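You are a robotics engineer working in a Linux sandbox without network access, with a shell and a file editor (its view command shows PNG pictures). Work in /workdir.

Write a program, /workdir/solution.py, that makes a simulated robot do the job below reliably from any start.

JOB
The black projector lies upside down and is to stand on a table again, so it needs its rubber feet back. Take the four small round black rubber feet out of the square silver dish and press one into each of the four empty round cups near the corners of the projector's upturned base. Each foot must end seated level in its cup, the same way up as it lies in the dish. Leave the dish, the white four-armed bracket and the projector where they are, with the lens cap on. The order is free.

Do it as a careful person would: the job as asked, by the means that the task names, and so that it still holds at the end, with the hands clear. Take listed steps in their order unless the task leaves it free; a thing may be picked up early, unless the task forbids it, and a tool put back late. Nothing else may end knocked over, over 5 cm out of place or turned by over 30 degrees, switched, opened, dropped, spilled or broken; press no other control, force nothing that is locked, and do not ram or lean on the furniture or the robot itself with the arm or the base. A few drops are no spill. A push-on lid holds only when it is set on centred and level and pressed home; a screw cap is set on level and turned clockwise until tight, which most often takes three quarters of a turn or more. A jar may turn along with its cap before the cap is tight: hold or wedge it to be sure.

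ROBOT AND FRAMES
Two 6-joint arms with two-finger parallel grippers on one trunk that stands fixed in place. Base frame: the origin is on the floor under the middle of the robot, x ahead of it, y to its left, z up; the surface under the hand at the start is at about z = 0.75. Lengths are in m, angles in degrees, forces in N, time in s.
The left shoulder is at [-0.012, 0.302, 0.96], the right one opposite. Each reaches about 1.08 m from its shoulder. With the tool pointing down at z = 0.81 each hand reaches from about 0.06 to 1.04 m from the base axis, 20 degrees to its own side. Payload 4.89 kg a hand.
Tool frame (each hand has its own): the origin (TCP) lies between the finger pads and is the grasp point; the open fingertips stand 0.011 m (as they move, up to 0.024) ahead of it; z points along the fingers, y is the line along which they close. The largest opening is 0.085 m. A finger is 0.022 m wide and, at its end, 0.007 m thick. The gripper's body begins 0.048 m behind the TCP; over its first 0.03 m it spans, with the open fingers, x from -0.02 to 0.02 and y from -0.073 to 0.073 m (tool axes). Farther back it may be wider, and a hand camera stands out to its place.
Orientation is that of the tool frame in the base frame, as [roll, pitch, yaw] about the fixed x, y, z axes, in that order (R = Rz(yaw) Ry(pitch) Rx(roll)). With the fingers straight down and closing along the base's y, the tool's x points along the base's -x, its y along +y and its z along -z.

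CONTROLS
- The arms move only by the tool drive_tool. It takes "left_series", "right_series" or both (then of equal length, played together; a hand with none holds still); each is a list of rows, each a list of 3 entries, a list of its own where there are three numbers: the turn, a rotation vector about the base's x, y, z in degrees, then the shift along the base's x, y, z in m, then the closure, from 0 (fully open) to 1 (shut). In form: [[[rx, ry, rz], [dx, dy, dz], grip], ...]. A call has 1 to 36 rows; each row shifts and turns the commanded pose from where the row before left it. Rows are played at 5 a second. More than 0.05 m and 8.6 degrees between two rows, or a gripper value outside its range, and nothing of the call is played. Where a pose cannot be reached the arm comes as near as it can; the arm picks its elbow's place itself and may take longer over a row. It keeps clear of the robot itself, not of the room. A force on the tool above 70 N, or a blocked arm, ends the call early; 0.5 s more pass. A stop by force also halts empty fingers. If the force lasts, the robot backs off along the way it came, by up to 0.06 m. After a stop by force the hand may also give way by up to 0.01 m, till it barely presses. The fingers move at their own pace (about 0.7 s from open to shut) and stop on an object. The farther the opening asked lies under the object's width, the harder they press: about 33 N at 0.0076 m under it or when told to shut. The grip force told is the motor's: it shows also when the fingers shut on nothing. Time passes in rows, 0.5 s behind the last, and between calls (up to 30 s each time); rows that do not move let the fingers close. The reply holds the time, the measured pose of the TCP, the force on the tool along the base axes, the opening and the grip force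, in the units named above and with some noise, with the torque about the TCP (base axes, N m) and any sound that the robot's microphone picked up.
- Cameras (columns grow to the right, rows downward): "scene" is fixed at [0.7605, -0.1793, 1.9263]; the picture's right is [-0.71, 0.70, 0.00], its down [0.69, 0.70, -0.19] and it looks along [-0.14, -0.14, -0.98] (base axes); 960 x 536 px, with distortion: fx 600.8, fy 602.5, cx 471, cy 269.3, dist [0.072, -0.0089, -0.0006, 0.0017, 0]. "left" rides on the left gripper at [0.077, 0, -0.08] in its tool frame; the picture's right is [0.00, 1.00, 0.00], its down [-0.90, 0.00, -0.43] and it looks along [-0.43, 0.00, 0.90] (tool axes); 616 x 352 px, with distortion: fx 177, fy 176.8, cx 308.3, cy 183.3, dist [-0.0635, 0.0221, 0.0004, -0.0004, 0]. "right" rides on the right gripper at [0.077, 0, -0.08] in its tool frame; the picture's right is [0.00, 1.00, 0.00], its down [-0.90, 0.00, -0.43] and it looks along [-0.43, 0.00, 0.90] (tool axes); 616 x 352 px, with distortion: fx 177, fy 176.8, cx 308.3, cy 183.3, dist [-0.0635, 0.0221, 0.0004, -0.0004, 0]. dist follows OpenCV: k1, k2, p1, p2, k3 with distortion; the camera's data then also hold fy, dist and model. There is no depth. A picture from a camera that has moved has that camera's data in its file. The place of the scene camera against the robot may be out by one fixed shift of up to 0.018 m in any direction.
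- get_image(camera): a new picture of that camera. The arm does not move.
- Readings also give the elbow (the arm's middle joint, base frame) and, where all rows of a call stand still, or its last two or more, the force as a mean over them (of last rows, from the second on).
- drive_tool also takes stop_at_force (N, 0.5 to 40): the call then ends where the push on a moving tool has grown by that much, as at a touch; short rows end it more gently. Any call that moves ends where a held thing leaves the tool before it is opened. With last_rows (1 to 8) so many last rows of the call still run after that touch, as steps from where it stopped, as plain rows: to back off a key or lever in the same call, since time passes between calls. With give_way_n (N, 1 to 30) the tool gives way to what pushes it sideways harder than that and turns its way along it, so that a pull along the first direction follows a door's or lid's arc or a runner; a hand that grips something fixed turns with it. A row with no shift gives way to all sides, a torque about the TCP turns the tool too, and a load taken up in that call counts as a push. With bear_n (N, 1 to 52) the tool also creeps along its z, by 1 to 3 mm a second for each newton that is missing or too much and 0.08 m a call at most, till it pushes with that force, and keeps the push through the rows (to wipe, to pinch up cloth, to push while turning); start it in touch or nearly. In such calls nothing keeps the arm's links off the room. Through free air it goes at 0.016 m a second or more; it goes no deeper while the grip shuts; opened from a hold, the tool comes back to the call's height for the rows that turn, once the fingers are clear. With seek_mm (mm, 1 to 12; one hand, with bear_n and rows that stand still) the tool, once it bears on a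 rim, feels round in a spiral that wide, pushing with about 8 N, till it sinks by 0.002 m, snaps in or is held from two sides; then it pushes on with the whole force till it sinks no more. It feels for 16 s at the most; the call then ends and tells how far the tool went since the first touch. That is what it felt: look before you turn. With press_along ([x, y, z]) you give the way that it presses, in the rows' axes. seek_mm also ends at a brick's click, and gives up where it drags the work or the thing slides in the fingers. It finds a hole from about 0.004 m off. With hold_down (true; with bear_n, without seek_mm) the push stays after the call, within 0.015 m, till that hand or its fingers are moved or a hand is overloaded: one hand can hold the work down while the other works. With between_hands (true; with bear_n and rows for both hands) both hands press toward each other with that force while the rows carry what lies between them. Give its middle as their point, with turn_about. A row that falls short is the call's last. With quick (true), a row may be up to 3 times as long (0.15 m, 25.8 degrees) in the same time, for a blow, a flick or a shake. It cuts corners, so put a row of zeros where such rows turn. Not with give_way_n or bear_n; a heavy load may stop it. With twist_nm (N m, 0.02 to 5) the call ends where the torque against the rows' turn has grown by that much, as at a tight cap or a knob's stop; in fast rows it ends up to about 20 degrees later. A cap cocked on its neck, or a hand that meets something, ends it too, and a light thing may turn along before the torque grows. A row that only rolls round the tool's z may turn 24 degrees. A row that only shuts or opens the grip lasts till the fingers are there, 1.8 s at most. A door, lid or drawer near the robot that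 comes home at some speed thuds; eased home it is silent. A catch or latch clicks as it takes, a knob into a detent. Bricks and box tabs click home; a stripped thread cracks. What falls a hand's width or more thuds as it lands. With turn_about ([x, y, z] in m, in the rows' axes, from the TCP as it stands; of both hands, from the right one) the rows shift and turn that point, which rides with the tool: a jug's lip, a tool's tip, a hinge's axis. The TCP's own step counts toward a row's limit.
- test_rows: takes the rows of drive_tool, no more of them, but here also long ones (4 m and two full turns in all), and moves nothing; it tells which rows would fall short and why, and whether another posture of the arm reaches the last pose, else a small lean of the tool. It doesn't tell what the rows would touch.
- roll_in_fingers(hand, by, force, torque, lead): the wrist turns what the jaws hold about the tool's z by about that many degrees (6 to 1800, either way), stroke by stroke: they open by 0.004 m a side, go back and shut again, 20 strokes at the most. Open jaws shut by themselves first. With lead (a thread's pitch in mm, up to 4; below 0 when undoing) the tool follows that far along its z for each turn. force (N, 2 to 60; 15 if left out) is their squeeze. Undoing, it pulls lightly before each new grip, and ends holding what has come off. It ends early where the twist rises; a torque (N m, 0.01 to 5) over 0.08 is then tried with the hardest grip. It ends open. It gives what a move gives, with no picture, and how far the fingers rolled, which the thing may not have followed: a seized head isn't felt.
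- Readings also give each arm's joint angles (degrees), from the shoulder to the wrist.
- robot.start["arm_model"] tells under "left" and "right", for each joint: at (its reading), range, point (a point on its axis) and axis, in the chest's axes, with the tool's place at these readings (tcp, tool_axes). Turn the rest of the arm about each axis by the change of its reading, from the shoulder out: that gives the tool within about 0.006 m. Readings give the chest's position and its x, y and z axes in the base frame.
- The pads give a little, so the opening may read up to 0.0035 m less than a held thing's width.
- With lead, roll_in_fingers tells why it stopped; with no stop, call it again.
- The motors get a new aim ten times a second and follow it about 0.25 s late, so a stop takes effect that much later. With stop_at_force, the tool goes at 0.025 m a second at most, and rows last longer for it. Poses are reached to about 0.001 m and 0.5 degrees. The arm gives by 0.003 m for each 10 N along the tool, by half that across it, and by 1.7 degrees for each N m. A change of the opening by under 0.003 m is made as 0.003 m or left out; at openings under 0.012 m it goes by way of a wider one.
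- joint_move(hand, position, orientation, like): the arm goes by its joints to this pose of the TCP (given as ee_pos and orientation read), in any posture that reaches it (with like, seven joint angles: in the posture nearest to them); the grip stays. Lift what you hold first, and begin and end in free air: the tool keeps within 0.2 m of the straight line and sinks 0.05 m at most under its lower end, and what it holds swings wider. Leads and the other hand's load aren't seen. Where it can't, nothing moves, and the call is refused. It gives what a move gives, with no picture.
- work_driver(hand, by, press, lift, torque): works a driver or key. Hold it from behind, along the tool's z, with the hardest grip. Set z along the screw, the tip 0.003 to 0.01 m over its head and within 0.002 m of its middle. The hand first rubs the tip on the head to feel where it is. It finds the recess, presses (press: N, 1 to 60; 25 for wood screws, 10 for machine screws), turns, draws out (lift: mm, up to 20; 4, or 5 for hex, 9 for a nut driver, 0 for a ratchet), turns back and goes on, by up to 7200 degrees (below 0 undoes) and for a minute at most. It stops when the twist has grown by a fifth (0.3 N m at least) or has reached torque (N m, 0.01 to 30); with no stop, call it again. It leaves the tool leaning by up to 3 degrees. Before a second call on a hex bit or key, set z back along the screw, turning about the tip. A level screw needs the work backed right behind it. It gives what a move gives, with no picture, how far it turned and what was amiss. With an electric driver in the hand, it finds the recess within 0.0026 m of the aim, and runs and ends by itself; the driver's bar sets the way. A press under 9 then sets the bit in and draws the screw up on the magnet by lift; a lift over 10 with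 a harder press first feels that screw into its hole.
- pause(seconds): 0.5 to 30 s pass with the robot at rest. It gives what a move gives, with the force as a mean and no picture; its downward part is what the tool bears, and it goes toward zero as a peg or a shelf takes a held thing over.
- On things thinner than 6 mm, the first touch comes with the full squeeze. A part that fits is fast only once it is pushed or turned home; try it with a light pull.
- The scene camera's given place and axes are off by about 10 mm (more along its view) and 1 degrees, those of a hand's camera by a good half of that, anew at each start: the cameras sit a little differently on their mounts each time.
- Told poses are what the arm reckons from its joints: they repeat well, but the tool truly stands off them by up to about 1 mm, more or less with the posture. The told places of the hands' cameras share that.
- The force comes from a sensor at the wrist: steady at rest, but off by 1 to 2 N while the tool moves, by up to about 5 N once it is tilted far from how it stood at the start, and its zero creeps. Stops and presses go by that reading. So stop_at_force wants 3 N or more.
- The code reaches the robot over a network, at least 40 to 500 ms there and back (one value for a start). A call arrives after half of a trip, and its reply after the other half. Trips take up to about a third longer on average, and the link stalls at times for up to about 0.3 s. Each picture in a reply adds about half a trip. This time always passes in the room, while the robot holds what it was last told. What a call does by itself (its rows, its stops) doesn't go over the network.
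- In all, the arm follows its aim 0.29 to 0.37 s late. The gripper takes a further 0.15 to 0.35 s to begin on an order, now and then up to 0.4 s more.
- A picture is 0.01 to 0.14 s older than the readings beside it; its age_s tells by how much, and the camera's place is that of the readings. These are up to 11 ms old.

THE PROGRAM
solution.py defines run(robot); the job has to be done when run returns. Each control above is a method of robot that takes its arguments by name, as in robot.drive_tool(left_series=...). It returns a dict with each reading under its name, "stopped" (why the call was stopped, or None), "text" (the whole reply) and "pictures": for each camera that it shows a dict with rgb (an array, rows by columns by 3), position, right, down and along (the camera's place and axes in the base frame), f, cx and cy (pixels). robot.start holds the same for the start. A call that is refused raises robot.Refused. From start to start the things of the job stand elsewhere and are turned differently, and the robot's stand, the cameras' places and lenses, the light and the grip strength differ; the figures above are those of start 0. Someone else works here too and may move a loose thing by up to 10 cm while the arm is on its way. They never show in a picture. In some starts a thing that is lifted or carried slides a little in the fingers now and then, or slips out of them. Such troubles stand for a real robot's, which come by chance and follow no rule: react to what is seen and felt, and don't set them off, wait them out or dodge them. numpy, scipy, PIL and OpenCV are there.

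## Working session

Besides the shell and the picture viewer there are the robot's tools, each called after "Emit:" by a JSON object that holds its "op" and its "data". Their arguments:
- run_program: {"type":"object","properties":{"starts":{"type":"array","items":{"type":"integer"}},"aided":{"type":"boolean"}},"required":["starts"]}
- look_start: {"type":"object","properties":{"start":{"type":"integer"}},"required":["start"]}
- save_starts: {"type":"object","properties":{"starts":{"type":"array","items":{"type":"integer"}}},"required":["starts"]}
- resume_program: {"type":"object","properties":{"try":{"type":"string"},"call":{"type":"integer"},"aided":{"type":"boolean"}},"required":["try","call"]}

Start 0 reads:
clock: 0.0
left_ee_pos: [0.4741, 0.0103, 1.1782]
left_orientation: [-179.9, 0.0, 180.0]
left_ft_force: [0.0, 0.0, 0.0]
left_ft_torque: [0.0, 0.0, 0.0]
left_width: 0.0851
left_gripper_force: 0.1
left_joint angles: [31.4, 10.4, 0.0, 73.4, 83.9, 89.9, 31.4]
left_elbow: [0.1221, 0.374, 1.3781]
right_ee_pos: [0.4647, -0.476, 1.172]
right_orientation: [180.0, 0.1, -179.9]
right_ft_force: [0.0, 0.0, 0.0]
right_ft_torque: [0.0, 0.0, 0.0]
right_width: 0.0851
right_gripper_force: 0.0
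right_joint angles: [-27.1, -14.2, 0.0, 98.0, 83.9, 89.9, -27.2]
right_elbow: [-0.029, -0.3658, 1.3719]
chest position: [0.0, -0.0001, 0.9601]
chest axes: [[1.0, 0.0, 0.0], [0.0, 1.0, 0.0], [0.0, 0.0, 1.0]]
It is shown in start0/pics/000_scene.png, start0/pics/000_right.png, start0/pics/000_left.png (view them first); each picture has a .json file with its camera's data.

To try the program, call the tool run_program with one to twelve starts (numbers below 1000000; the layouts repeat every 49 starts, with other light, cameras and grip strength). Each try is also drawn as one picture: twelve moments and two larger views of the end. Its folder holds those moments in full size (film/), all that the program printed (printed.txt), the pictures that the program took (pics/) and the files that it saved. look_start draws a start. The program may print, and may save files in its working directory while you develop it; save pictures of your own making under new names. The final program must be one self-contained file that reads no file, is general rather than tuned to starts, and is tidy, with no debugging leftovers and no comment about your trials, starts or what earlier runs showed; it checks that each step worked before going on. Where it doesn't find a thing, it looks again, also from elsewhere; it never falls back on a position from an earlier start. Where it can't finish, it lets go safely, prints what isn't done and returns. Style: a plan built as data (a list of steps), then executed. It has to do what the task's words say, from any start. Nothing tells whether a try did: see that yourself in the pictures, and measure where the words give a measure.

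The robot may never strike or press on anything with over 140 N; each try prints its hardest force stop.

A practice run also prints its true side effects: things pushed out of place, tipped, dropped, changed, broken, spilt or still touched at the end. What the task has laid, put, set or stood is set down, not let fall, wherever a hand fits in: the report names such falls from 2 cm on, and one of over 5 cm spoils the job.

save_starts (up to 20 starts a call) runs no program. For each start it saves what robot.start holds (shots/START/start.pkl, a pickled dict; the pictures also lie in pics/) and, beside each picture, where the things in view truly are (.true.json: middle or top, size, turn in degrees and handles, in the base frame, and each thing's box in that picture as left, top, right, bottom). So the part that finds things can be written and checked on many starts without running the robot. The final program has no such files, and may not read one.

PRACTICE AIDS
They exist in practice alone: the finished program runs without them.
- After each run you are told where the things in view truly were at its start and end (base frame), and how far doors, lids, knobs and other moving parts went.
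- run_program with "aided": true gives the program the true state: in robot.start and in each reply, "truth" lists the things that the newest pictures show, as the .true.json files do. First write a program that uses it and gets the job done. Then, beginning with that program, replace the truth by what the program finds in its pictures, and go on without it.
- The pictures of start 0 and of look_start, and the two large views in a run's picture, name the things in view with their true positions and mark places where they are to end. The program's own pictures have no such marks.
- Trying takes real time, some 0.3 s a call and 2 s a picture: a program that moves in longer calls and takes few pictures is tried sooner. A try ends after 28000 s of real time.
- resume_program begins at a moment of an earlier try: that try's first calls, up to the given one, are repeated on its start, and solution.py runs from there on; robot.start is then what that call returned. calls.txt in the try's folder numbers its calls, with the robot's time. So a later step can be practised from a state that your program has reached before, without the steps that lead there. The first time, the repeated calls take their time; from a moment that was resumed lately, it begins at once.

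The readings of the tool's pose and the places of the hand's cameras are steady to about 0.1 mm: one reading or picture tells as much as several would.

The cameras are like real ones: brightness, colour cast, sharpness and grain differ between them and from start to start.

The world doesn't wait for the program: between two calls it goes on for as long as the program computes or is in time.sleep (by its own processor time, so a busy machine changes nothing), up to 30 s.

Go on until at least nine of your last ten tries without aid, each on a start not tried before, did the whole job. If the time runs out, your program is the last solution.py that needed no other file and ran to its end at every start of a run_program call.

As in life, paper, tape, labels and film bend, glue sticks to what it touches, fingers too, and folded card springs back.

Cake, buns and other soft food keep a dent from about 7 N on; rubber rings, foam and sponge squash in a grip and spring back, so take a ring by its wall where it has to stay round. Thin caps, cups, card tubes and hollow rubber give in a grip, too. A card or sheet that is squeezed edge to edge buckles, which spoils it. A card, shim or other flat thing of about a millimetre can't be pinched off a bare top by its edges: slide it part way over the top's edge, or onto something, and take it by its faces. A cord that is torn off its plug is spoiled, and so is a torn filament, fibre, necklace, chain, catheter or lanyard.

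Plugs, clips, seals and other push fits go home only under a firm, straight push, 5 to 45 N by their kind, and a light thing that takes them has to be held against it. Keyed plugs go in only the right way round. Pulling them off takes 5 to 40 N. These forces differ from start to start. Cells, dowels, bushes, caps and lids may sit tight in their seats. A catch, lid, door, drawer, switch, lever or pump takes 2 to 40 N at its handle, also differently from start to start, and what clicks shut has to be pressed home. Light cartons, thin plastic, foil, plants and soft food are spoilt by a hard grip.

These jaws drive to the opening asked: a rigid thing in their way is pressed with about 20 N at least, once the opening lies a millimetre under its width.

```bash
cd /workdir; ls -laR . | head -50; cat start0/pics/*.json; nproc; free -g; python3 -c "import cv2, numpy, scipy; print(cv2.__version__, numpy.__version__, scipy.__version__)"
```

```text
.:
total 16
drwxr-xr-x  4 agent agent 4096 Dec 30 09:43 .
drwxr-xr-x 22 root  root  4096 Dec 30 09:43 ..
drwxr-xr-x  2 agent agent 4096 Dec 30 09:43 pics
drwxr-xr-x  3 agent agent 4096 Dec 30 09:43 start0

./pics:
total 8
drwxr-xr-x 2 agent agent 4096 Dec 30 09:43 .
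drwxr-xr-x 4 agent agent 4096 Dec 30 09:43 ..

./start0:
total 12
drwxr-xr-x 3 agent agent 4096 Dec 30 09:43 .
drwxr-xr-x 4 agent agent 4096 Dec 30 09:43 ..
drwxr-xr-x 2 agent agent 4096 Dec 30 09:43 pics

./start0/pics:
total 1396
drwxr-xr-x 2 agent agent   4096 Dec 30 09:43 .
drwxr-xr-x 3 agent agent   4096 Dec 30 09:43 ..
-rw-r--r-- 1 agent agent    275 Jan  1  1970 000_left.json
-rw-r--r-- 1 agent agent 338735 Jan  1  1970 000_left.png
-rw-r--r-- 1 agent agent    273 Jan  1  1970 000_right.json
-rw-r--r-- 1 agent agent 333149 Jan  1  1970 000_right.png
-rw-r--r-- 1 agent agent    277 Jan  1  1970 000_scene.json
-rw-r--r-- 1 agent agent 730394 Jan  1  1970 000_scene.png
{"position": [0.3974, 0.0101, 1.2586], "right": [-0.001, 1.0, -0.0009], "down": [0.9026, 0.0013, 0.4304], "along": [0.4304, -0.0004, -0.9026], "f": 177.0, "cx": 308.3, "cy": 183.3, "fy": 176.8, "dist": [-0.0635, 0.0221, 0.0004, -0.0004, 0], "model": "radial", "age_s": 0.033}{"position": [0.3884, -0.4768, 1.2519], "right": [-0.0021, 1.0, 0.0009], "down": [0.902, 0.0014, 0.4318], "along": [0.4318, 0.0016, -0.902], "f": 177.0, "cx": 308.3, "cy": 183.3, "fy": 176.8, "dist": [-0.0635, 0.0221, 0.0004, -0.0004, 0], "model": "radial", "age_s": 0.029}{"position": [0.7605, -0.1793, 1.9263], "right": [-0.7138, 0.7004, 0.0], "down": [0.6872, 0.7004, -0.1929], "along": [-0.1351, -0.1377, -0.9812], "f": 600.8, "cx": 471.0, "cy": 269.3, "fy": 602.5, "dist": [0.072, -0.0089, -0.0006, 0.0017, 0], "model": "radial", "age_s": 0.104}2
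               total        used        free      shared  buff/cache   available
Mem:               3           0           3           0           0           3
Swap:              0           0           0
4.12.0 2.3.5 1.16.1
```

View /workdir/start0/pics/000_scene.png

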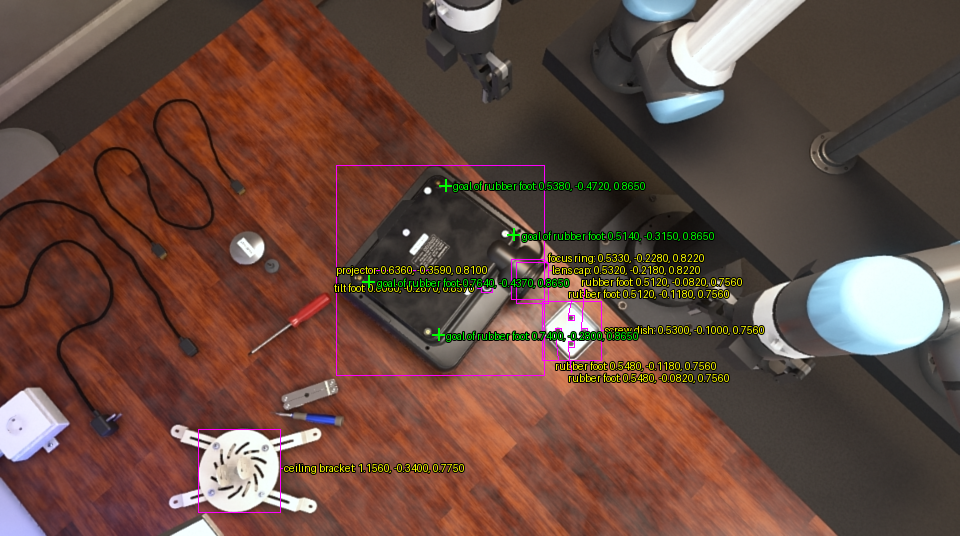

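View /workdir/start0/pics/000_right.png

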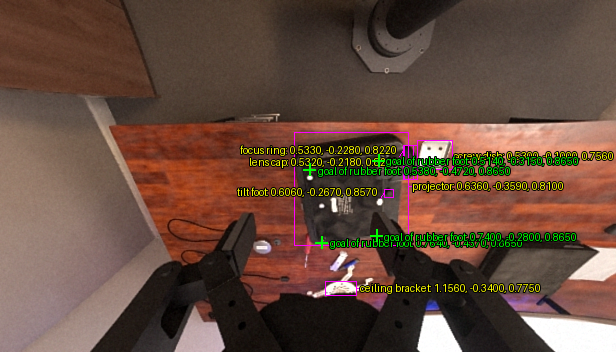

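View /workdir/start0/pics/000_left.png

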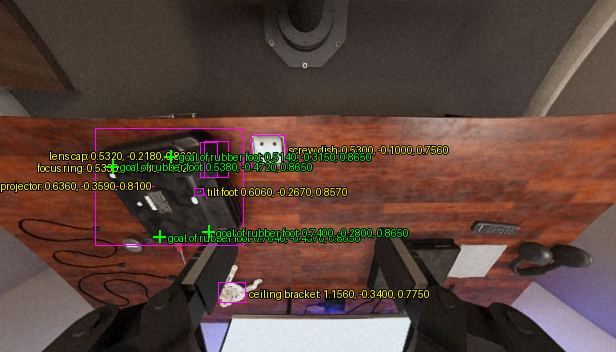

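Emit:
{"op": "save_starts", "data": {"starts": [0,1,2,3,4,5,6,7,8,9,10,11,12,13,14,15,16,17,18,19]}}

```text
shots/0: start.pkl, pics/000_scene.true.json, pics/000_right.true.json, pics/000_left.true.json
shots/1: start.pkl, pics/000_scene.true.json, pics/000_right.true.json, pics/000_left.true.json
shots/2: start.pkl, pics/000_scene.true.json, pics/000_right.true.json, pics/000_left.true.json
shots/3: start.pkl, pics/000_scene.true.json, pics/000_right.true.json, pics/000_left.true.json
shots/4: start.pkl, pics/000_scene.true.json, pics/000_right.true.json, pics/000_left.true.json
shots/5: start.pkl, pics/000_scene.true.json, pics/000_right.true.json, pics/000_left.true.json
shots/6: start.pkl, pics/000_scene.true.json, pics/000_right.true.json, pics/000_left.true.json
shots/7: start.pkl, pics/000_scene.true.json, pics/000_right.true.json, pics/000_left.true.json
shots/8: start.pkl, pics/000_scene.true.json, pics/000_right.true.json, pics/000_left.true.json
shots/9: start.pkl, pics/000_scene.true.json, pics/000_right.true.json, pics/000_left.true.json
shots/10: start.pkl, pics/000_scene.true.json, pics/000_right.true.json, pics/000_left.true.json
shots/11: start.pkl, pics/000_scene.true.json, pics/000_right.true.json, pics/000_left.true.json
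shots/12: start.pkl, pics/000_scene.true.json, pics/000_right.true.json, pics/000_left.true.json
shots/13: start.pkl, pics/000_scene.true.json, pics/000_right.true.json, pics/000_left.true.json
shots/14: start.pkl, pics/000_scene.true.json, pics/000_right.true.json, pics/000_left.true.json
shots/15: start.pkl, pics/000_scene.true.json, pics/000_right.true.json, pics/000_left.true.json
shots/16: start.pkl, pics/000_scene.true.json, pics/000_right.true.json, pics/000_left.true.json
shots/17: start.pkl, pics/000_scene.true.json, pics/000_right.true.json, pics/000_left.true.json
shots/18: start.pkl, pics/000_scene.true.json, pics/000_right.true.json, pics/000_left.true.json
shots/19: start.pkl, pics/000_scene.true.json, pics/000_right.true.json, pics/000_left.true.json
```

```bash
cd /workdir; ls shots shots/0 shots/0/pics; cat shots/0/pics/000_scene.true.json; echo; python3 -c "
import pickle
s=pickle.load(open('shots/0/start.pkl','rb'))
for k,v in s.items():
    if k=='pictures':
        for c,p in v.items(): print(c,{a:(b.shape if hasattr(b,'shape') else b) for a,b in p.items()})
    else: print(k,repr(v))
"
```

```text
shots:
0
1
10
11
12
13
14
15
16
17
18
19
2
3
4
5
6
7
8
9

shots/0:
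pics
start.pkl

shots/0/pics:
000_left.json
000_left.png
000_left.true.json
000_right.json
000_right.png
000_right.true.json
000_scene.json
000_scene.png
000_scene.true.json
{"time_s": 0.0, "things": [{"name": "rubber foot", "centre": [0.548, -0.118, 0.756], "size": [0.01, 0.01, 0.005], "yaw": -90.0, "tilt": 0, "foot_top_z": [0.754, 0.759], "box": [555, 328, 561, 333]}, {"name": "lens side rear foot cup", "top": [0.538, -0.472, 0.865], "size": [0.012, 0.012], "yaw": -171.0}, {"name": "rubber foot", "centre": [0.512, -0.118, 0.756], "size": [0.01, 0.01, 0.005], "yaw": -90.0, "tilt": 0, "foot_top_z": [0.754, 0.759], "box": [568, 315, 574, 320]}, {"name": "lens side front foot cup", "top": [0.514, -0.315, 0.865], "size": [0.012, 0.012], "yaw": -171.0}, {"name": "rubber foot", "centre": [0.548, -0.082, 0.756], "size": [0.01, 0.01, 0.005], "yaw": -90.0, "tilt": 0, "foot_top_z": [0.754, 0.759], "box": [568, 341, 574, 347]}, {"name": "vent side rear foot cup", "top": [0.764, -0.437, 0.865], "size": [0.012, 0.012], "yaw": -171.0}, {"name": "rubber foot", "centre": [0.512, -0.082, 0.756], "size": [0.01, 0.01, 0.005], "yaw": -90.0, "tilt": 0, "foot_top_z": [0.754, 0.759], "box": [581, 328, 587, 334]}, {"name": "vent side front foot cup", "top": [0.74, -0.28, 0.865], "size": [0.012, 0.012], "yaw": -171.0}, {"name": "screw dish", "centre": [0.53, -0.1, 0.756], "size": [0.09, 0.09, 0.012], "yaw": -90.0, "tilt": 0, "foot_top_z": [0.75, 0.762], "box": [542, 301, 601, 360]}, {"name": "projector", "centre": [0.636, -0.359, 0.81], "size": [0.32, 0.281, 0.12], "yaw": -171.0, "tilt": 0, "foot_top_z": [0.75, 0.87], "box": [336, 165, 544, 375]}, {"name": "lens cap", "centre": [0.532, -0.218, 0.822], "size": [0.09, 0.09, 0.008], "yaw": -171.0, "tilt": 90, "foot_top_z": [0.777, 0.867], "box": [516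, 262, 548, 303]}, {"name": "ceiling bracket", "centre": [1.156, -0.34, 0.775], "size": [0.141, 0.141, 0.003], "yaw": -90.0, "tilt": 0, "foot_top_z": [0.774, 0.776], "box": [198, 429, 280, 512]}, {"name": "tilt foot", "centre": [0.606, -0.267, 0.857], "size": [0.018, 0.018, 0.018], "yaw": -171.0, "tilt": 0, "foot_top_z": [0.848, 0.866], "box": [481, 281, 492, 292]}, {"name": "focus ring", "centre": [0.533, -0.228, 0.822], "handles": [[0.533, -0.229, 0.822]], "moves": "turns", "axis": [-0.15, 0.99, 0.0], "pivot": [0.534, -0.234, 0.822], "now": 20.0, "shut_open": [0.0, 120.0], "box": [511, 259, 544, 299]}]}
stopped None
text 'clock: 0.0\nleft_ee_pos: [0.4741, 0.0103, 1.1782]\nleft_orientation: [-179.9, 0.0, 180.0]\nleft_ft_force: [0.0, 0.0, 0.0]\nleft_ft_torque: [0.0, 0.0, 0.0]\nleft_width: 0.0851\nleft_gripper_force: 0.1\nleft_joint angles: [31.4, 10.4, 0.0, 73.4, 83.9, 89.9, 31.4]\nleft_elbow: [0.1221, 0.374, 1.3781]\nright_ee_pos: [0.4647, -0.476, 1.172]\nright_orientation: [180.0, 0.1, -179.9]\nright_ft_force: [0.0, 0.0, 0.0]\nright_ft_torque: [0.0, 0.0, 0.0]\nright_width: 0.0851\nright_gripper_force: 0.0\nright_joint angles: [-27.1, -14.2, 0.0, 98.0, 83.9, 89.9, -27.2]\nright_elbow: [-0.029, -0.3658, 1.3719]\nchest position: [0.0, -0.0001, 0.9601]\nchest axes: [[1.0, 0.0, 0.0], [0.0, 1.0, 0.0], [0.0, 0.0, 1.0]]'
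clock 0.0
left_ee_pos [0.4741, 0.0103, 1.1782]
left_orientation [-179.9, 0.0, 180.0]
left_ft_force [0.0, 0.0, 0.0]
left_ft_torque [0.0, 0.0, 0.0]
left_width 0.0851
left_gripper_force 0.1
left_joint angles [31.4, 10.4, 0.0, 73.4, 83.9, 89.9, 31.4]
left_elbow [0.1221, 0.374, 1.3781]
right_ee_pos [0.4647, -0.476, 1.172]
right_orientation [180.0, 0.1, -179.9]
right_ft_force [0.0, 0.0, 0.0]
right_ft_torque [0.0, 0.0, 0.0]
right_width 0.0851
right_gripper_force 0.0
right_joint angles [-27.1, -14.2, 0.0, 98.0, 83.9, 89.9, -27.2]
right_elbow [-0.029, -0.3658, 1.3719]
chest position [0.0, -0.0001, 0.9601]
chest axes [[1.0, 0.0, 0.0], [0.0, 1.0, 0.0], [0.0, 0.0, 1.0]]
scene {'position': (3,), 'right': (3,), 'down': (3,), 'along': (3,), 'f': 600.8, 'cx': 471.0, 'cy': 269.3, 'fy': 602.5, 'dist': (5,), 'model': 'radial', 'age_s': 0.104, 'rgb': (536, 960, 3)}
right {'position': (3,), 'right': (3,), 'down': (3,), 'along': (3,), 'f': 177.0, 'cx': 308.3, 'cy': 183.3, 'fy': 176.8, 'dist': (5,), 'model': 'radial', 'age_s': 0.029, 'rgb': (352, 616, 3)}
left {'position': (3,), 'right': (3,), 'down': (3,), 'along': (3,), 'f': 177.0, 'cx': 308.3, 'cy': 183.3, 'fy': 176.8, 'dist': (5,), 'model': 'radial', 'age_s': 0.033, 'rgb': (352, 616, 3)}
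arm_model {'left': {'at': [31.36, 10.42, 0.0, 73.41, 83.86, 89.95, 31.39], 'range': [[-170.0, 170.0], [-95.0, 112.0], [0.0, 0.0], [2.0, 164.0], [-66.0, 273.0], [-170.0, 170.0], [-175.0, 175.0]], 'point': [[0.06, 0.42, 0.0], [-0.0118, 0.3022, 0.0], [-0.0118, 0.3022, 0.0], [0.122, 0.374, 0.418], [0.4548, 0.1712, 0.4601], [0.3887, 0.0627, 0.4601], [0.4741, 0.0106, 0.3602]], 'axis': [[0.0, 0.0, -1.0], [0.5204, 0.8539, 0.0], [0.0, 0.0, 0.0], [0.5204, 0.8539, 0.0], [-0.5204, -0.8539, 0.0], [0.8539, -0.5204, 0.0005], [0.0001, 0.001, 1.0]], 'slides': [False, False, False, False, False, False, False], 'tcp': [0.4741, 0.0105, 0.2181], 'tool_axes': [[-1.0, -0.0005, 0.0001], [-0.0005, 1.0, -0.001], [-0.0001, -0.001, -1.0]]}, 'right': {'at': [-27.08, -14.17, 0.0, 98.01, 83.91, 89.94, -27.18], 'range': [[-170.0, 170.0], [-95.0, 112.0], [0.0, 0.0], [2.0, 164.0], [-66.0, 273.0], [-170.0, 170.0], [-175.0, 175.0]], 'point': [[0.06, -0.42, 0.0], [0.1228, -0.2971, 0.0], [0.1228, -0.2971, 0.0], [-0.0294, -0.3664, 0.4121], [0.3176, -0.5438, 0.4541], [0.3754, -0.4308, 0.4541], [0.4646, -0.4762, 0.3542]], 'axis': [[0.0, 0.0, 1.0], [0.4552, 0.8904, 0.0], [0.0, 0.0, 0.0], [0.4552, 0.8904, 0.0], [-0.4552, -0.8904, 0.0], [-0.8904, 0.4552, -0.0011], [0.0014, 0.0004, -1.0]], 'slides': [False, False, False, False, False, False, False], 'tcp': [0.4648, -0.4762, 0.2122], 'tool_axes': [[-1.0, -0.0018, -0.0014], [-0.0018, 1.0, 0.0004], [0.0014, 0.0004, -1.0]]}}
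```

Emit:
{"op": "save_starts", "data": {"starts": [20,21,22,23,24,25,26,27,28,29,30,31,32,33,34,35,36,37,38,39]}}

```text
shots/20: start.pkl, pics/000_scene.true.json, pics/000_right.true.json, pics/000_left.true.json
shots/21: start.pkl, pics/000_scene.true.json, pics/000_right.true.json, pics/000_left.true.json
shots/22: start.pkl, pics/000_scene.true.json, pics/000_right.true.json, pics/000_left.true.json
shots/23: start.pkl, pics/000_scene.true.json, pics/000_right.true.json, pics/000_left.true.json
shots/24: start.pkl, pics/000_scene.true.json, pics/000_right.true.json, pics/000_left.true.json
shots/25: start.pkl, pics/000_scene.true.json, pics/000_right.true.json, pics/000_left.true.json
shots/26: start.pkl, pics/000_scene.true.json, pics/000_right.true.json, pics/000_left.true.json
shots/27: start.pkl, pics/000_scene.true.json, pics/000_right.true.json, pics/000_left.true.json
shots/28: start.pkl, pics/000_scene.true.json, pics/000_right.true.json, pics/000_left.true.json
shots/29: start.pkl, pics/000_scene.true.json, pics/000_right.true.json, pics/000_left.true.json
shots/30: start.pkl, pics/000_scene.true.json, pics/000_right.true.json, pics/000_left.true.json
shots/31: start.pkl, pics/000_scene.true.json, pics/000_right.true.json, pics/000_left.true.json
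shots/32: start.pkl, pics/000_scene.true.json, pics/000_right.true.json, pics/000_left.true.json
shots/33: start.pkl, pics/000_scene.true.json, pics/000_right.true.json, pics/000_left.true.json
shots/34: start.pkl, pics/000_scene.true.json, pics/000_right.true.json, pics/000_left.true.json
shots/35: start.pkl, pics/000_scene.true.json, pics/000_right.true.json, pics/000_left.true.json
shots/36: start.pkl, pics/000_scene.true.json, pics/000_right.true.json, pics/000_left.true.json
shots/37: start.pkl, pics/000_scene.true.json, pics/000_right.true.json, pics/000_left.true.json
shots/38: start.pkl, pics/000_scene.true.json, pics/000_right.true.json, pics/000_left.true.json
shots/39: start.pkl, pics/000_scene.true.json, pics/000_right.true.json, pics/000_left.true.json
```

```bash
cd /workdir; python3 -c "
import json,pickle,numpy as np
for i in range(40):
    t=json.load(open(f'shots/{i}/pics/000_scene.true.json'))['things']
    s=pickle.load(open(f'shots/{i}/start.pkl','rb'))
    d={}
    for x in t: d.setdefault(x['name'],[]).append(x)
    p=d.get('projector',[{}])[0]; di=d.get('screw dish',[{}])[0]
    print(i,'proj',p.get('centre'),p.get('yaw'),p.get('size'),'dish',di.get('centre'),di.get('yaw'),di.get('size'),'feet',len(d.get('rubber foot',[])),d.get('rubber foot',[{}])[0].get('size'),'br',d.get('ceiling bracket',[{}])[0].get('centre'), s['left_ee_pos'],s['right_ee_pos'])
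"
python3 -c "
import cv2,numpy as np
ims=[cv2.resize(cv2.imread(f'/workdir/shots/{i}/pics/000_scene.png'),(480,268),interpolation=cv2.INTER_AREA) for i in range(20)]
cv2.imwrite('/workdir/pics/m0.png',np.vstack([np.hstack(ims[r*4:r*4+4]) for r in range(5)]))
"
```

```text
0 proj [0.636, -0.359, 0.81] -171.0 [0.32, 0.281, 0.12] dish [0.53, -0.1, 0.756] -90.0 [0.09, 0.09, 0.012] feet 4 [0.01, 0.01, 0.005] br [1.156, -0.34, 0.775] [0.4741, 0.0103, 1.1782] [0.4647, -0.476, 1.172]
1 proj [0.627, 0.297, 0.81] -3.0 [0.32, 0.281, 0.12] dish [0.58, -0.05, 0.756] -90.0 [0.09, 0.09, 0.012] feet 4 [0.01, 0.01, 0.005] br [1.206, -0.29, 0.775] [0.5719, 0.3938, 1.0964] [0.5462, -0.1258, 1.1369]
2 proj [0.885, -0.01, 0.81] -80.0 [0.32, 0.281, 0.12] dish [0.53, -0.05, 0.756] -90.0 [0.09, 0.09, 0.012] feet 0 None br [1.156, -0.29, 0.775] [0.5342, 0.2637, 1.1] [0.6438, -0.3222, 1.1138]
3 proj [0.821, -0.05, 0.81] -81.0 [0.32, 0.281, 0.12] dish [0.58, 0.0, 0.756] -90.0 [0.09, 0.09, 0.012] feet 4 [0.01, 0.01, 0.005] br [1.206, -0.24, 0.775] [0.5504, 0.2371, 1.1607] [0.5256, -0.3026, 1.1004]
4 proj [0.613, -0.33, 0.81] -164.0 [0.32, 0.281, 0.12] dish [0.53, -0.05, 0.756] -90.0 [0.09, 0.09, 0.012] feet 0 None br [1.156, -0.29, 0.775] [0.5606, -0.0036, 1.0929] [0.5685, -0.5054, 1.1626]
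5 proj [0.87, 0.163, 0.81] -82.0 [0.32, 0.281, 0.12] dish [0.53, 0.0, 0.756] -90.0 [0.09, 0.09, 0.012] feet 0 None br [1.156, -0.24, 0.775] [0.6529, 0.3459, 1.103] [0.457, -0.126, 1.1807]
6 proj [0.915, -0.046, 0.81] -78.0 [0.32, 0.281, 0.12] dish [0.58, -0.1, 0.756] -90.0 [0.09, 0.09, 0.012] feet 0 None br [1.206, -0.34, 0.775] [0.5337, 0.1717, 1.147] [0.5176, -0.2153, 1.177]
7 proj [0.596, 0.305, 0.81] 28.0 [0.32, 0.281, 0.12] dish [0.53, -0.05, 0.756] -90.0 [0.09, 0.09, 0.012] feet 0 None br [1.156, -0.29, 0.775] [0.6423, 0.4228, 1.1125] [0.5447, -0.1332, 1.1547]
8 proj [0.842, -0.14, 0.81] -87.0 [0.32, 0.281, 0.12] dish [0.58, -0.1, 0.756] -90.0 [0.09, 0.09, 0.012] feet 4 [0.01, 0.01, 0.005] br [1.206, -0.34, 0.775] [0.5305, 0.1823, 1.1256] [0.6142, -0.3667, 1.1009]
9 proj [0.662, 0.266, 0.81] 55.0 [0.32, 0.281, 0.12] dish [0.58, -0.05, 0.756] -90.0 [0.09, 0.09, 0.012] feet 0 None br [1.206, -0.29, 0.775] [0.6627, 0.3787, 1.0973] [0.4699, -0.0631, 1.1167]
10 proj [0.821, 0.068, 0.81] -73.0 [0.32, 0.281, 0.12] dish [0.53, -0.05, 0.756] -90.0 [0.09, 0.09, 0.012] feet 0 None br [1.156, -0.29, 0.775] [0.5323, 0.175, 1.1281] [0.6041, -0.2344, 1.1006]
11 proj [0.855, 0.146, 0.81] -67.0 [0.32, 0.281, 0.12] dish [0.58, 0.0, 0.756] -90.0 [0.09, 0.09, 0.012] feet 0 None br [1.206, -0.24, 0.775] [0.5454, 0.2602, 1.088] [0.5398, -0.1508, 1.1344]
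12 proj [0.745, 0.201, 0.81] -23.0 [0.32, 0.281, 0.12] dish [0.63, -0.05, 0.756] -90.0 [0.09, 0.09, 0.012] feet 0 None br [1.256, -0.29, 0.775] [0.4865, 0.2781, 1.1858] [0.541, -0.1455, 1.0806]
13 proj [0.833, 0.077, 0.81] -17.0 [0.32, 0.281, 0.12] dish [0.58, -0.05, 0.756] -90.0 [0.09, 0.09, 0.012] feet 0 None br [1.206, -0.29, 0.775] [0.5244, 0.1991, 1.1851] [0.536, -0.1653, 1.1746]
14 proj [0.661, 0.268, 0.81] 3.0 [0.32, 0.281, 0.12] dish [0.63, -0.05, 0.756] -90.0 [0.09, 0.09, 0.012] feet 0 None br [1.256, -0.29, 0.775] [0.5122, 0.3451, 1.107] [0.6143, -0.1164, 1.077]
15 proj [0.856, 0.123, 0.81] -34.0 [0.32, 0.281, 0.12] dish [0.58, 0.0, 0.756] -90.0 [0.09, 0.09, 0.012] feet 0 None br [1.206, -0.24, 0.775] [0.5109, 0.2313, 1.1701] [0.5323, -0.1762, 1.1833]
16 proj [0.625, -0.285, 0.81] 178.0 [0.32, 0.281, 0.12] dish [0.58, -0.05, 0.756] -90.0 [0.09, 0.09, 0.012] feet 0 None br [1.206, -0.29, 0.775] [0.4686, 0.0736, 1.1727] [0.467, -0.4206, 1.1674]
17 proj [0.652, 0.3, 0.81] -35.0 [0.32, 0.281, 0.12] dish [0.58, -0.05, 0.756] -90.0 [0.09, 0.09, 0.012] feet 0 None br [1.206, -0.29, 0.775] [0.5526, 0.3814, 1.0984] [0.4712, -0.0562, 1.1352]
18 proj [0.922, 0.104, 0.81] -27.0 [0.32, 0.281, 0.12] dish [0.58, 0.0, 0.756] -90.0 [0.09, 0.09, 0.012] feet 0 None br [1.206, -0.24, 0.775] [0.5542, 0.2584, 1.1658] [0.5719, -0.2387, 1.1683]
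19 proj [0.899, 0.113, 0.81] -50.0 [0.32, 0.281, 0.12] dish [0.58, 0.0, 0.756] -90.0 [0.09, 0.09, 0.012] feet 0 None br [1.206, -0.24, 0.775] [0.5168, 0.217, 1.1762] [0.541, -0.1465, 1.0863]
20 proj [0.78, -0.095, 0.81] 177.0 [0.32, 0.281, 0.12] dish [0.53, -0.05, 0.756] -90.0 [0.09, 0.09, 0.012] feet 0 None br [1.156, -0.29, 0.775] [0.5319, 0.176, 1.0875] [0.5684, -0.3335, 1.172]
21 proj [0.85, 0.139, 0.81] -77.0 [0.32, 0.281, 0.12] dish [0.58, 0.0, 0.756] -90.0 [0.09, 0.09, 0.012] feet 4 [0.01, 0.01, 0.005] br [1.206, -0.24, 0.775] [0.5307, 0.2675, 1.0814] [0.5783, -0.1986, 1.1433]
22 proj [0.663, 0.206, 0.81] -12.0 [0.32, 0.281, 0.12] dish [0.53, -0.1, 0.756] -90.0 [0.09, 0.09, 0.012] feet 0 None br [1.156, -0.34, 0.775] [0.5664, 0.3122, 1.1091] [0.5444, -0.1325, 1.0804]
23 proj [0.824, 0.002, 0.81] -29.0 [0.32, 0.281, 0.12] dish [0.53, -0.05, 0.756] -90.0 [0.09, 0.09, 0.012] feet 0 None br [1.156, -0.29, 0.775] [0.5296, 0.1824, 1.1448] [0.5058, -0.241, 1.0765]
24 proj [0.962, 0.099, 0.81] -110.0 [0.32, 0.281, 0.12] dish [0.63, -0.05, 0.756] -90.0 [0.09, 0.09, 0.012] feet 0 None br [1.256, -0.29, 0.775] [0.523, 0.2022, 1.1593] [0.5673, -0.2463, 1.1145]
25 proj [0.848, 0.072, 0.81] -115.0 [0.32, 0.281, 0.12] dish [0.58, -0.05, 0.756] -90.0 [0.09, 0.09, 0.012] feet 0 None br [1.206, -0.29, 0.775] [0.5496, 0.2871, 1.1107] [0.5665, -0.2525, 1.1143]
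26 proj [0.646, 0.271, 0.81] -26.0 [0.32, 0.281, 0.12] dish [0.58, 0.0, 0.756] -90.0 [0.09, 0.09, 0.012] feet 0 None br [1.206, -0.24, 0.775] [0.549, 0.3347, 1.103] [0.4724, -0.0438, 1.1095]
27 proj [0.913, 0.062, 0.81] -124.0 [0.32, 0.281, 0.12] dish [0.58, 0.0, 0.756] -90.0 [0.09, 0.09, 0.012] feet 4 [0.01, 0.01, 0.005] br [1.206, -0.24, 0.775] [0.5271, 0.192, 1.1102] [0.5396, -0.1516, 1.1725]
28 proj [0.592, 0.326, 0.81] 1.0 [0.32, 0.281, 0.12] dish [0.53, 0.0, 0.756] -90.0 [0.09, 0.09, 0.012] feet 4 [0.01, 0.01, 0.005] br [1.156, -0.24, 0.775] [0.5381, 0.5206, 1.1454] [0.4718, -0.0552, 1.1505]
29 proj [0.846, 0.069, 0.81] -124.0 [0.32, 0.281, 0.12] dish [0.53, -0.05, 0.756] -90.0 [0.09, 0.09, 0.012] feet 4 [0.01, 0.01, 0.005] br [1.156, -0.29, 0.775] [0.5285, 0.1871, 1.0933] [0.5413, -0.274, 1.144]
30 proj [0.655, 0.251, 0.81] 16.0 [0.32, 0.281, 0.12] dish [0.53, 0.0, 0.756] -90.0 [0.09, 0.09, 0.012] feet 0 None br [1.156, -0.24, 0.775] [0.6303, 0.3889, 1.1315] [0.4711, -0.0538, 1.1368]
31 proj [0.716, 0.199, 0.81] -16.0 [0.32, 0.281, 0.12] dish [0.63, -0.1, 0.756] -90.0 [0.09, 0.09, 0.012] feet 0 None br [1.256, -0.34, 0.775] [0.5067, 0.3263, 1.1032] [0.6075, -0.1932, 1.1267]
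32 proj [0.791, 0.046, 0.81] -21.0 [0.32, 0.281, 0.12] dish [0.53, 0.0, 0.756] -90.0 [0.09, 0.09, 0.012] feet 2 [0.01, 0.01, 0.005] br [1.156, -0.24, 0.775] [0.6703, 0.3559, 1.0891] [0.5402, -0.1491, 1.146]
33 proj [0.901, 0.007, 0.81] -70.0 [0.32, 0.281, 0.12] dish [0.53, -0.05, 0.756] -90.0 [0.09, 0.09, 0.012] feet 0 None br [1.156, -0.29, 0.775] [0.5237, 0.1983, 1.1728] [0.5441, -0.2871, 1.085]
34 proj [0.829, -0.019, 0.81] -75.0 [0.32, 0.281, 0.12] dish [0.53, -0.1, 0.756] -90.0 [0.09, 0.09, 0.012] feet 4 [0.01, 0.01, 0.005] br [1.156, -0.34, 0.775] [0.5411, 0.1482, 1.1525] [0.5097, -0.2327, 1.1203]
35 proj [0.955, 0.187, 0.81] -9.0 [0.32, 0.281, 0.12] dish [0.63, 0.0, 0.756] -90.0 [0.09, 0.09, 0.012] feet 0 None br [1.256, -0.24, 0.775] [0.5683, 0.3002, 1.1391] [0.6297, -0.2108, 1.1037]
36 proj [0.638, 0.323, 0.81] 49.0 [0.32, 0.281, 0.12] dish [0.58, 0.0, 0.756] -90.0 [0.09, 0.09, 0.012] feet 0 None br [1.206, -0.24, 0.775] [0.6201, 0.4065, 1.136] [0.471, -0.0545, 1.1527]
37 proj [0.963, 0.0, 0.81] -96.0 [0.32, 0.281, 0.12] dish [0.63, -0.05, 0.756] -90.0 [0.09, 0.09, 0.012] feet 4 [0.01, 0.01, 0.005] br [1.256, -0.29, 0.775] [0.5634, 0.2478, 1.0945] [0.6143, -0.3562, 1.1378]
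38 proj [0.893, 0.107, 0.81] -104.0 [0.32, 0.281, 0.12] dish [0.63, 0.0, 0.756] -90.0 [0.09, 0.09, 0.012] feet 4 [0.01, 0.01, 0.005] br [1.256, -0.24, 0.775] [0.6287, 0.3846, 1.1115] [0.5318, -0.1766, 1.1076]
39 proj [0.682, 0.15, 0.81] -23.0 [0.32, 0.281, 0.12] dish [0.63, -0.1, 0.756] -90.0 [0.09, 0.09, 0.012] feet 0 None br [1.256, -0.34, 0.775] [0.5333, 0.2684, 1.102] [0.6015, -0.1721, 1.1028]
```

View /workdir/pics/m0.png

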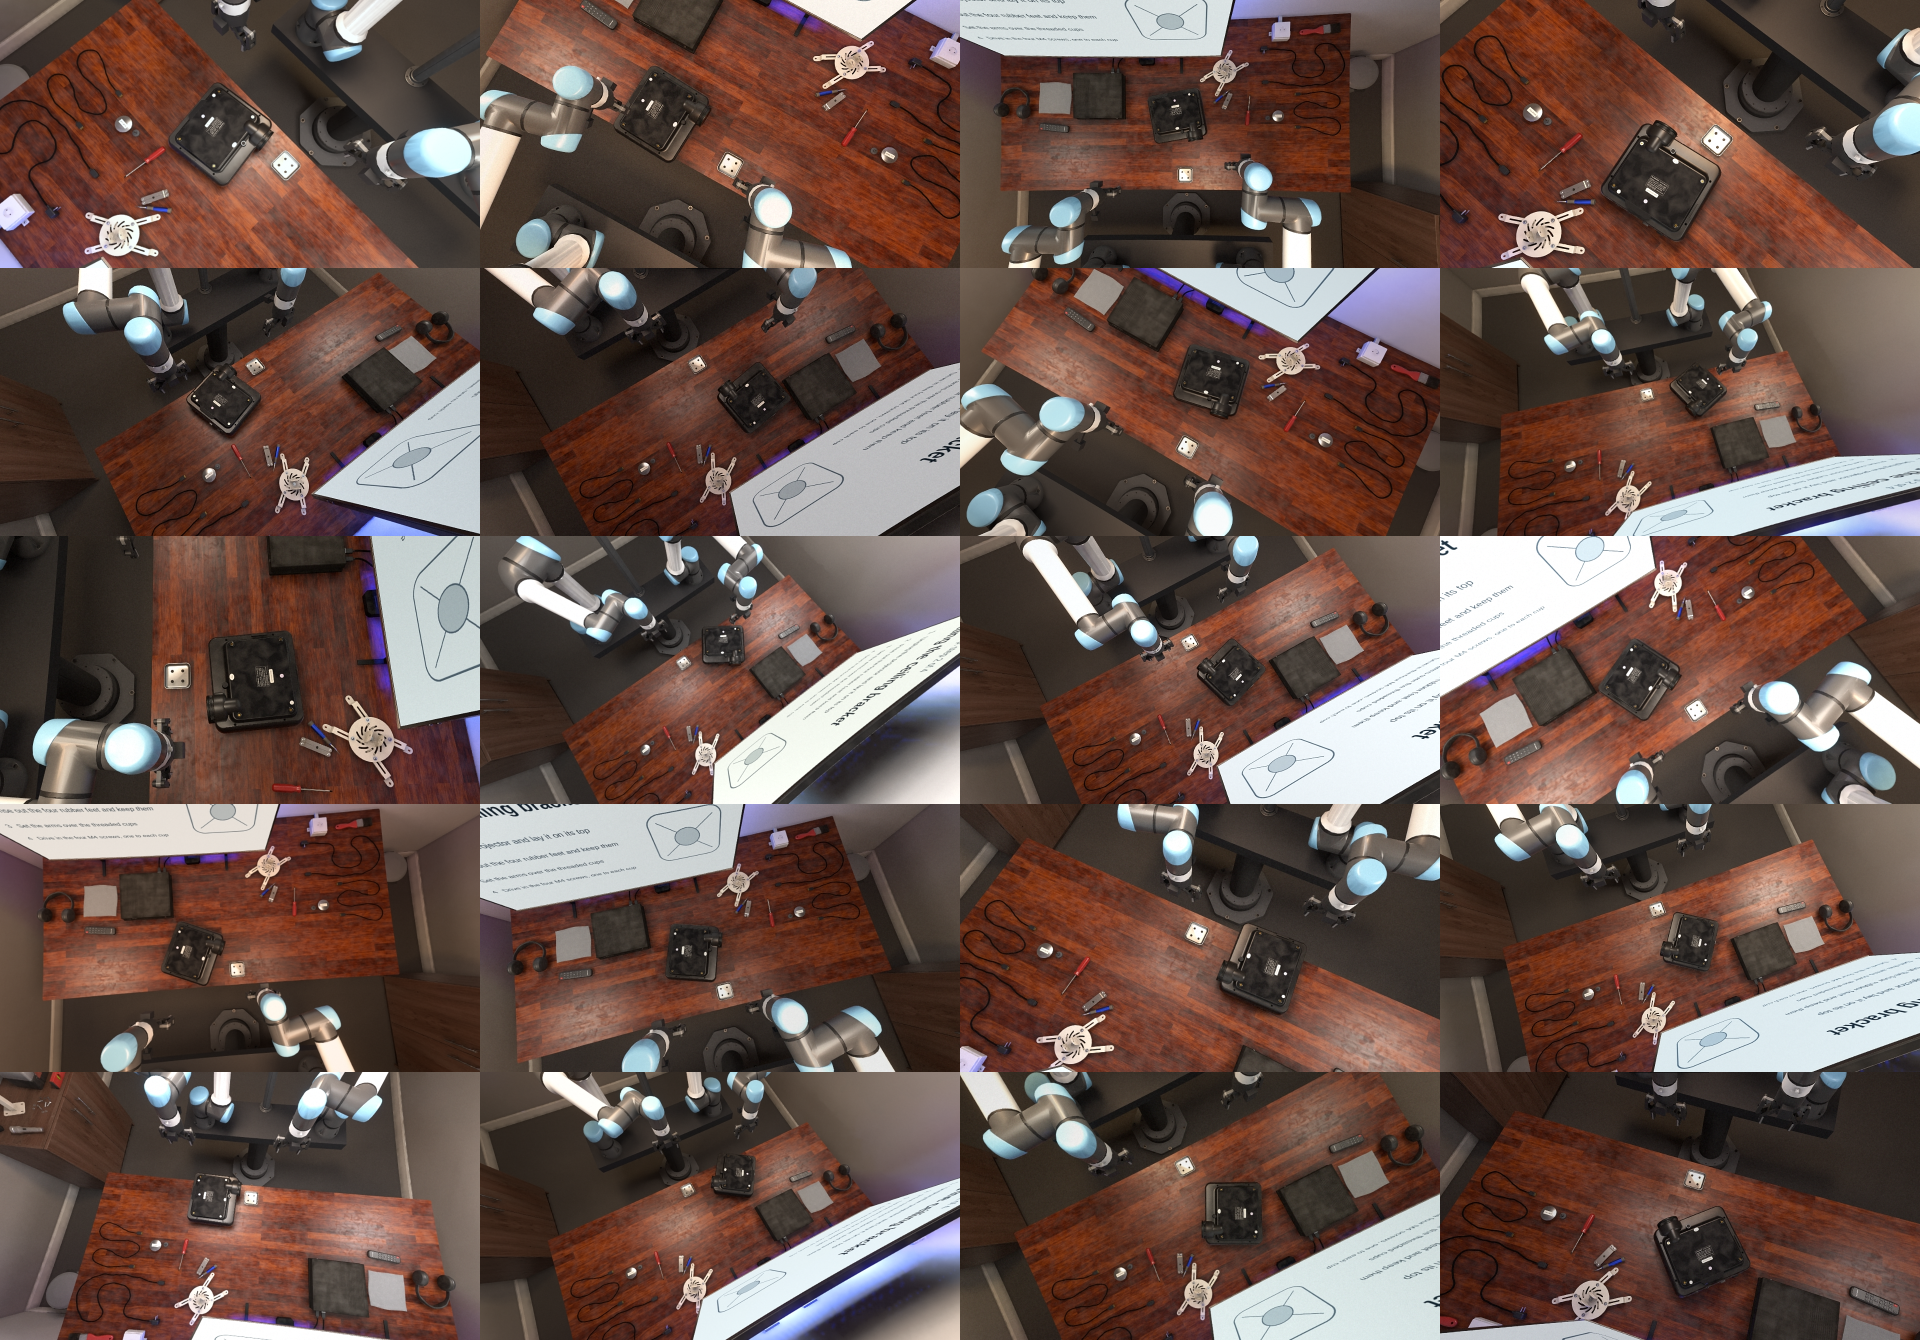

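```bash
cd /workdir; python3 -c "
import cv2,numpy as np,json
out=[]
for i in [0,3,8,14]:
    im=cv2.imread(f'/workdir/shots/{i}/pics/000_scene.png')
    t=json.load(open(f'shots/{i}/pics/000_scene.true.json'))['things']
    b=[x for x in t if x['name']=='projector'][0]['box']
    cx,cy=(b[0]+b[2])//2,(b[1]+b[3])//2
    c=cv2.getRectSubPix(im,(250,250),(cx,cy))
    c=(255*(c/255.)**0.6).astype(np.uint8)
    out.append(cv2.resize(c,(750,750),interpolation=cv2.INTER_CUBIC))
cv2.imwrite('/workdir/pics/m1.png',np.vstack([np.hstack(out[:2]),np.hstack(out[2:])]))
"
python3 -c "
import json,pickle,numpy as np
for i in range(40):
  things={}
  for c in ['scene','left','right']:
    t=json.load(open(f'shots/{i}/pics/000_{c}.true.json'))['things']
    for x in t: things[(x['name'],tuple(x.get('centre',x.get('top'))))]=x
  p=[x for x in things.values() if x['name']=='projector'][0]
  a=np.radians(p['yaw']);R=np.array([[np.cos(a),np.sin(a)],[-np.sin(a),np.cos(a)]])
  cups=sorted([(x['name'],x['top']) for x in things.values() if 'cup' in x['name']])
  if i<12: print(i,[np.round(R@(np.array(c[:2])-p['centre'][:2]),3).tolist()+[c[2]] for n,c in cups], [x['centre'] for x in things.values() if x['name']=='rubber foot'])
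print([n for n,c in cups]); print(set(k[0] for k in things))
"
```

```text
0 [[0.114, -0.063, 0.865], [0.114, 0.096, 0.865], [-0.115, -0.062, 0.865], [-0.114, 0.097, 0.865]] [[0.548, -0.118, 0.756], [0.512, -0.118, 0.756], [0.548, -0.082, 0.756], [0.512, -0.082, 0.756]]
1 [[0.114, -0.063, 0.865], [0.115, 0.096, 0.865], [-0.114, -0.063, 0.865], [-0.114, 0.096, 0.865]] [[0.598, -0.068, 0.756], [0.562, -0.068, 0.756], [0.598, -0.032, 0.756], [0.562, -0.032, 0.756]]
2 [[0.115, -0.063, 0.865], [0.114, 0.096, 0.865], [-0.115, -0.062, 0.865], [-0.114, 0.096, 0.865]] []
3 [[0.115, -0.063, 0.865], [0.114, 0.096, 0.865], [-0.115, -0.062, 0.865], [-0.114, 0.097, 0.865]] [[0.598, -0.018, 0.756], [0.562, -0.018, 0.756], [0.598, 0.018, 0.756], [0.562, 0.018, 0.756]]
4 [[0.114, -0.063, 0.865], [0.115, 0.095, 0.865], [-0.115, -0.063, 0.865], [-0.114, 0.096, 0.865]] []
5 [[0.114, -0.063, 0.865], [0.113, 0.096, 0.865], [-0.114, -0.064, 0.865], [-0.115, 0.095, 0.865]] []
6 [[0.115, -0.062, 0.865], [0.115, 0.096, 0.865], [-0.115, -0.063, 0.865], [-0.115, 0.096, 0.865]] []
7 [[0.115, -0.063, 0.865], [0.114, 0.096, 0.865], [-0.114, -0.064, 0.865], [-0.115, 0.095, 0.865]] []
8 [[0.115, -0.062, 0.865], [0.113, 0.096, 0.865], [-0.115, -0.064, 0.865], [-0.115, 0.095, 0.865]] [[0.598, -0.118, 0.756], [0.562, -0.118, 0.756], [0.598, -0.082, 0.756], [0.562, -0.082, 0.756]]
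9 [[0.115, -0.062, 0.865], [0.114, 0.097, 0.865], [-0.114, -0.063, 0.865], [-0.115, 0.096, 0.865]] []
10 [[0.115, -0.063, 0.865], [0.116, 0.095, 0.865], [-0.114, -0.061, 0.865], [-0.113, 0.097, 0.865]] []
11 [[0.115, -0.062, 0.865], [0.114, 0.096, 0.865], [-0.114, -0.064, 0.865], [-0.115, 0.095, 0.865]] []
['lens side front foot cup', 'lens side rear foot cup', 'vent side front foot cup', 'vent side rear foot cup']
{'screw dish', 'ceiling bracket', 'focus ring', 'vent side rear foot cup', 'lens cap', 'vent side front foot cup', 'dust filter', 'lens side front foot cup', 'lens side rear foot cup', 'projector', 'tilt foot'}
```

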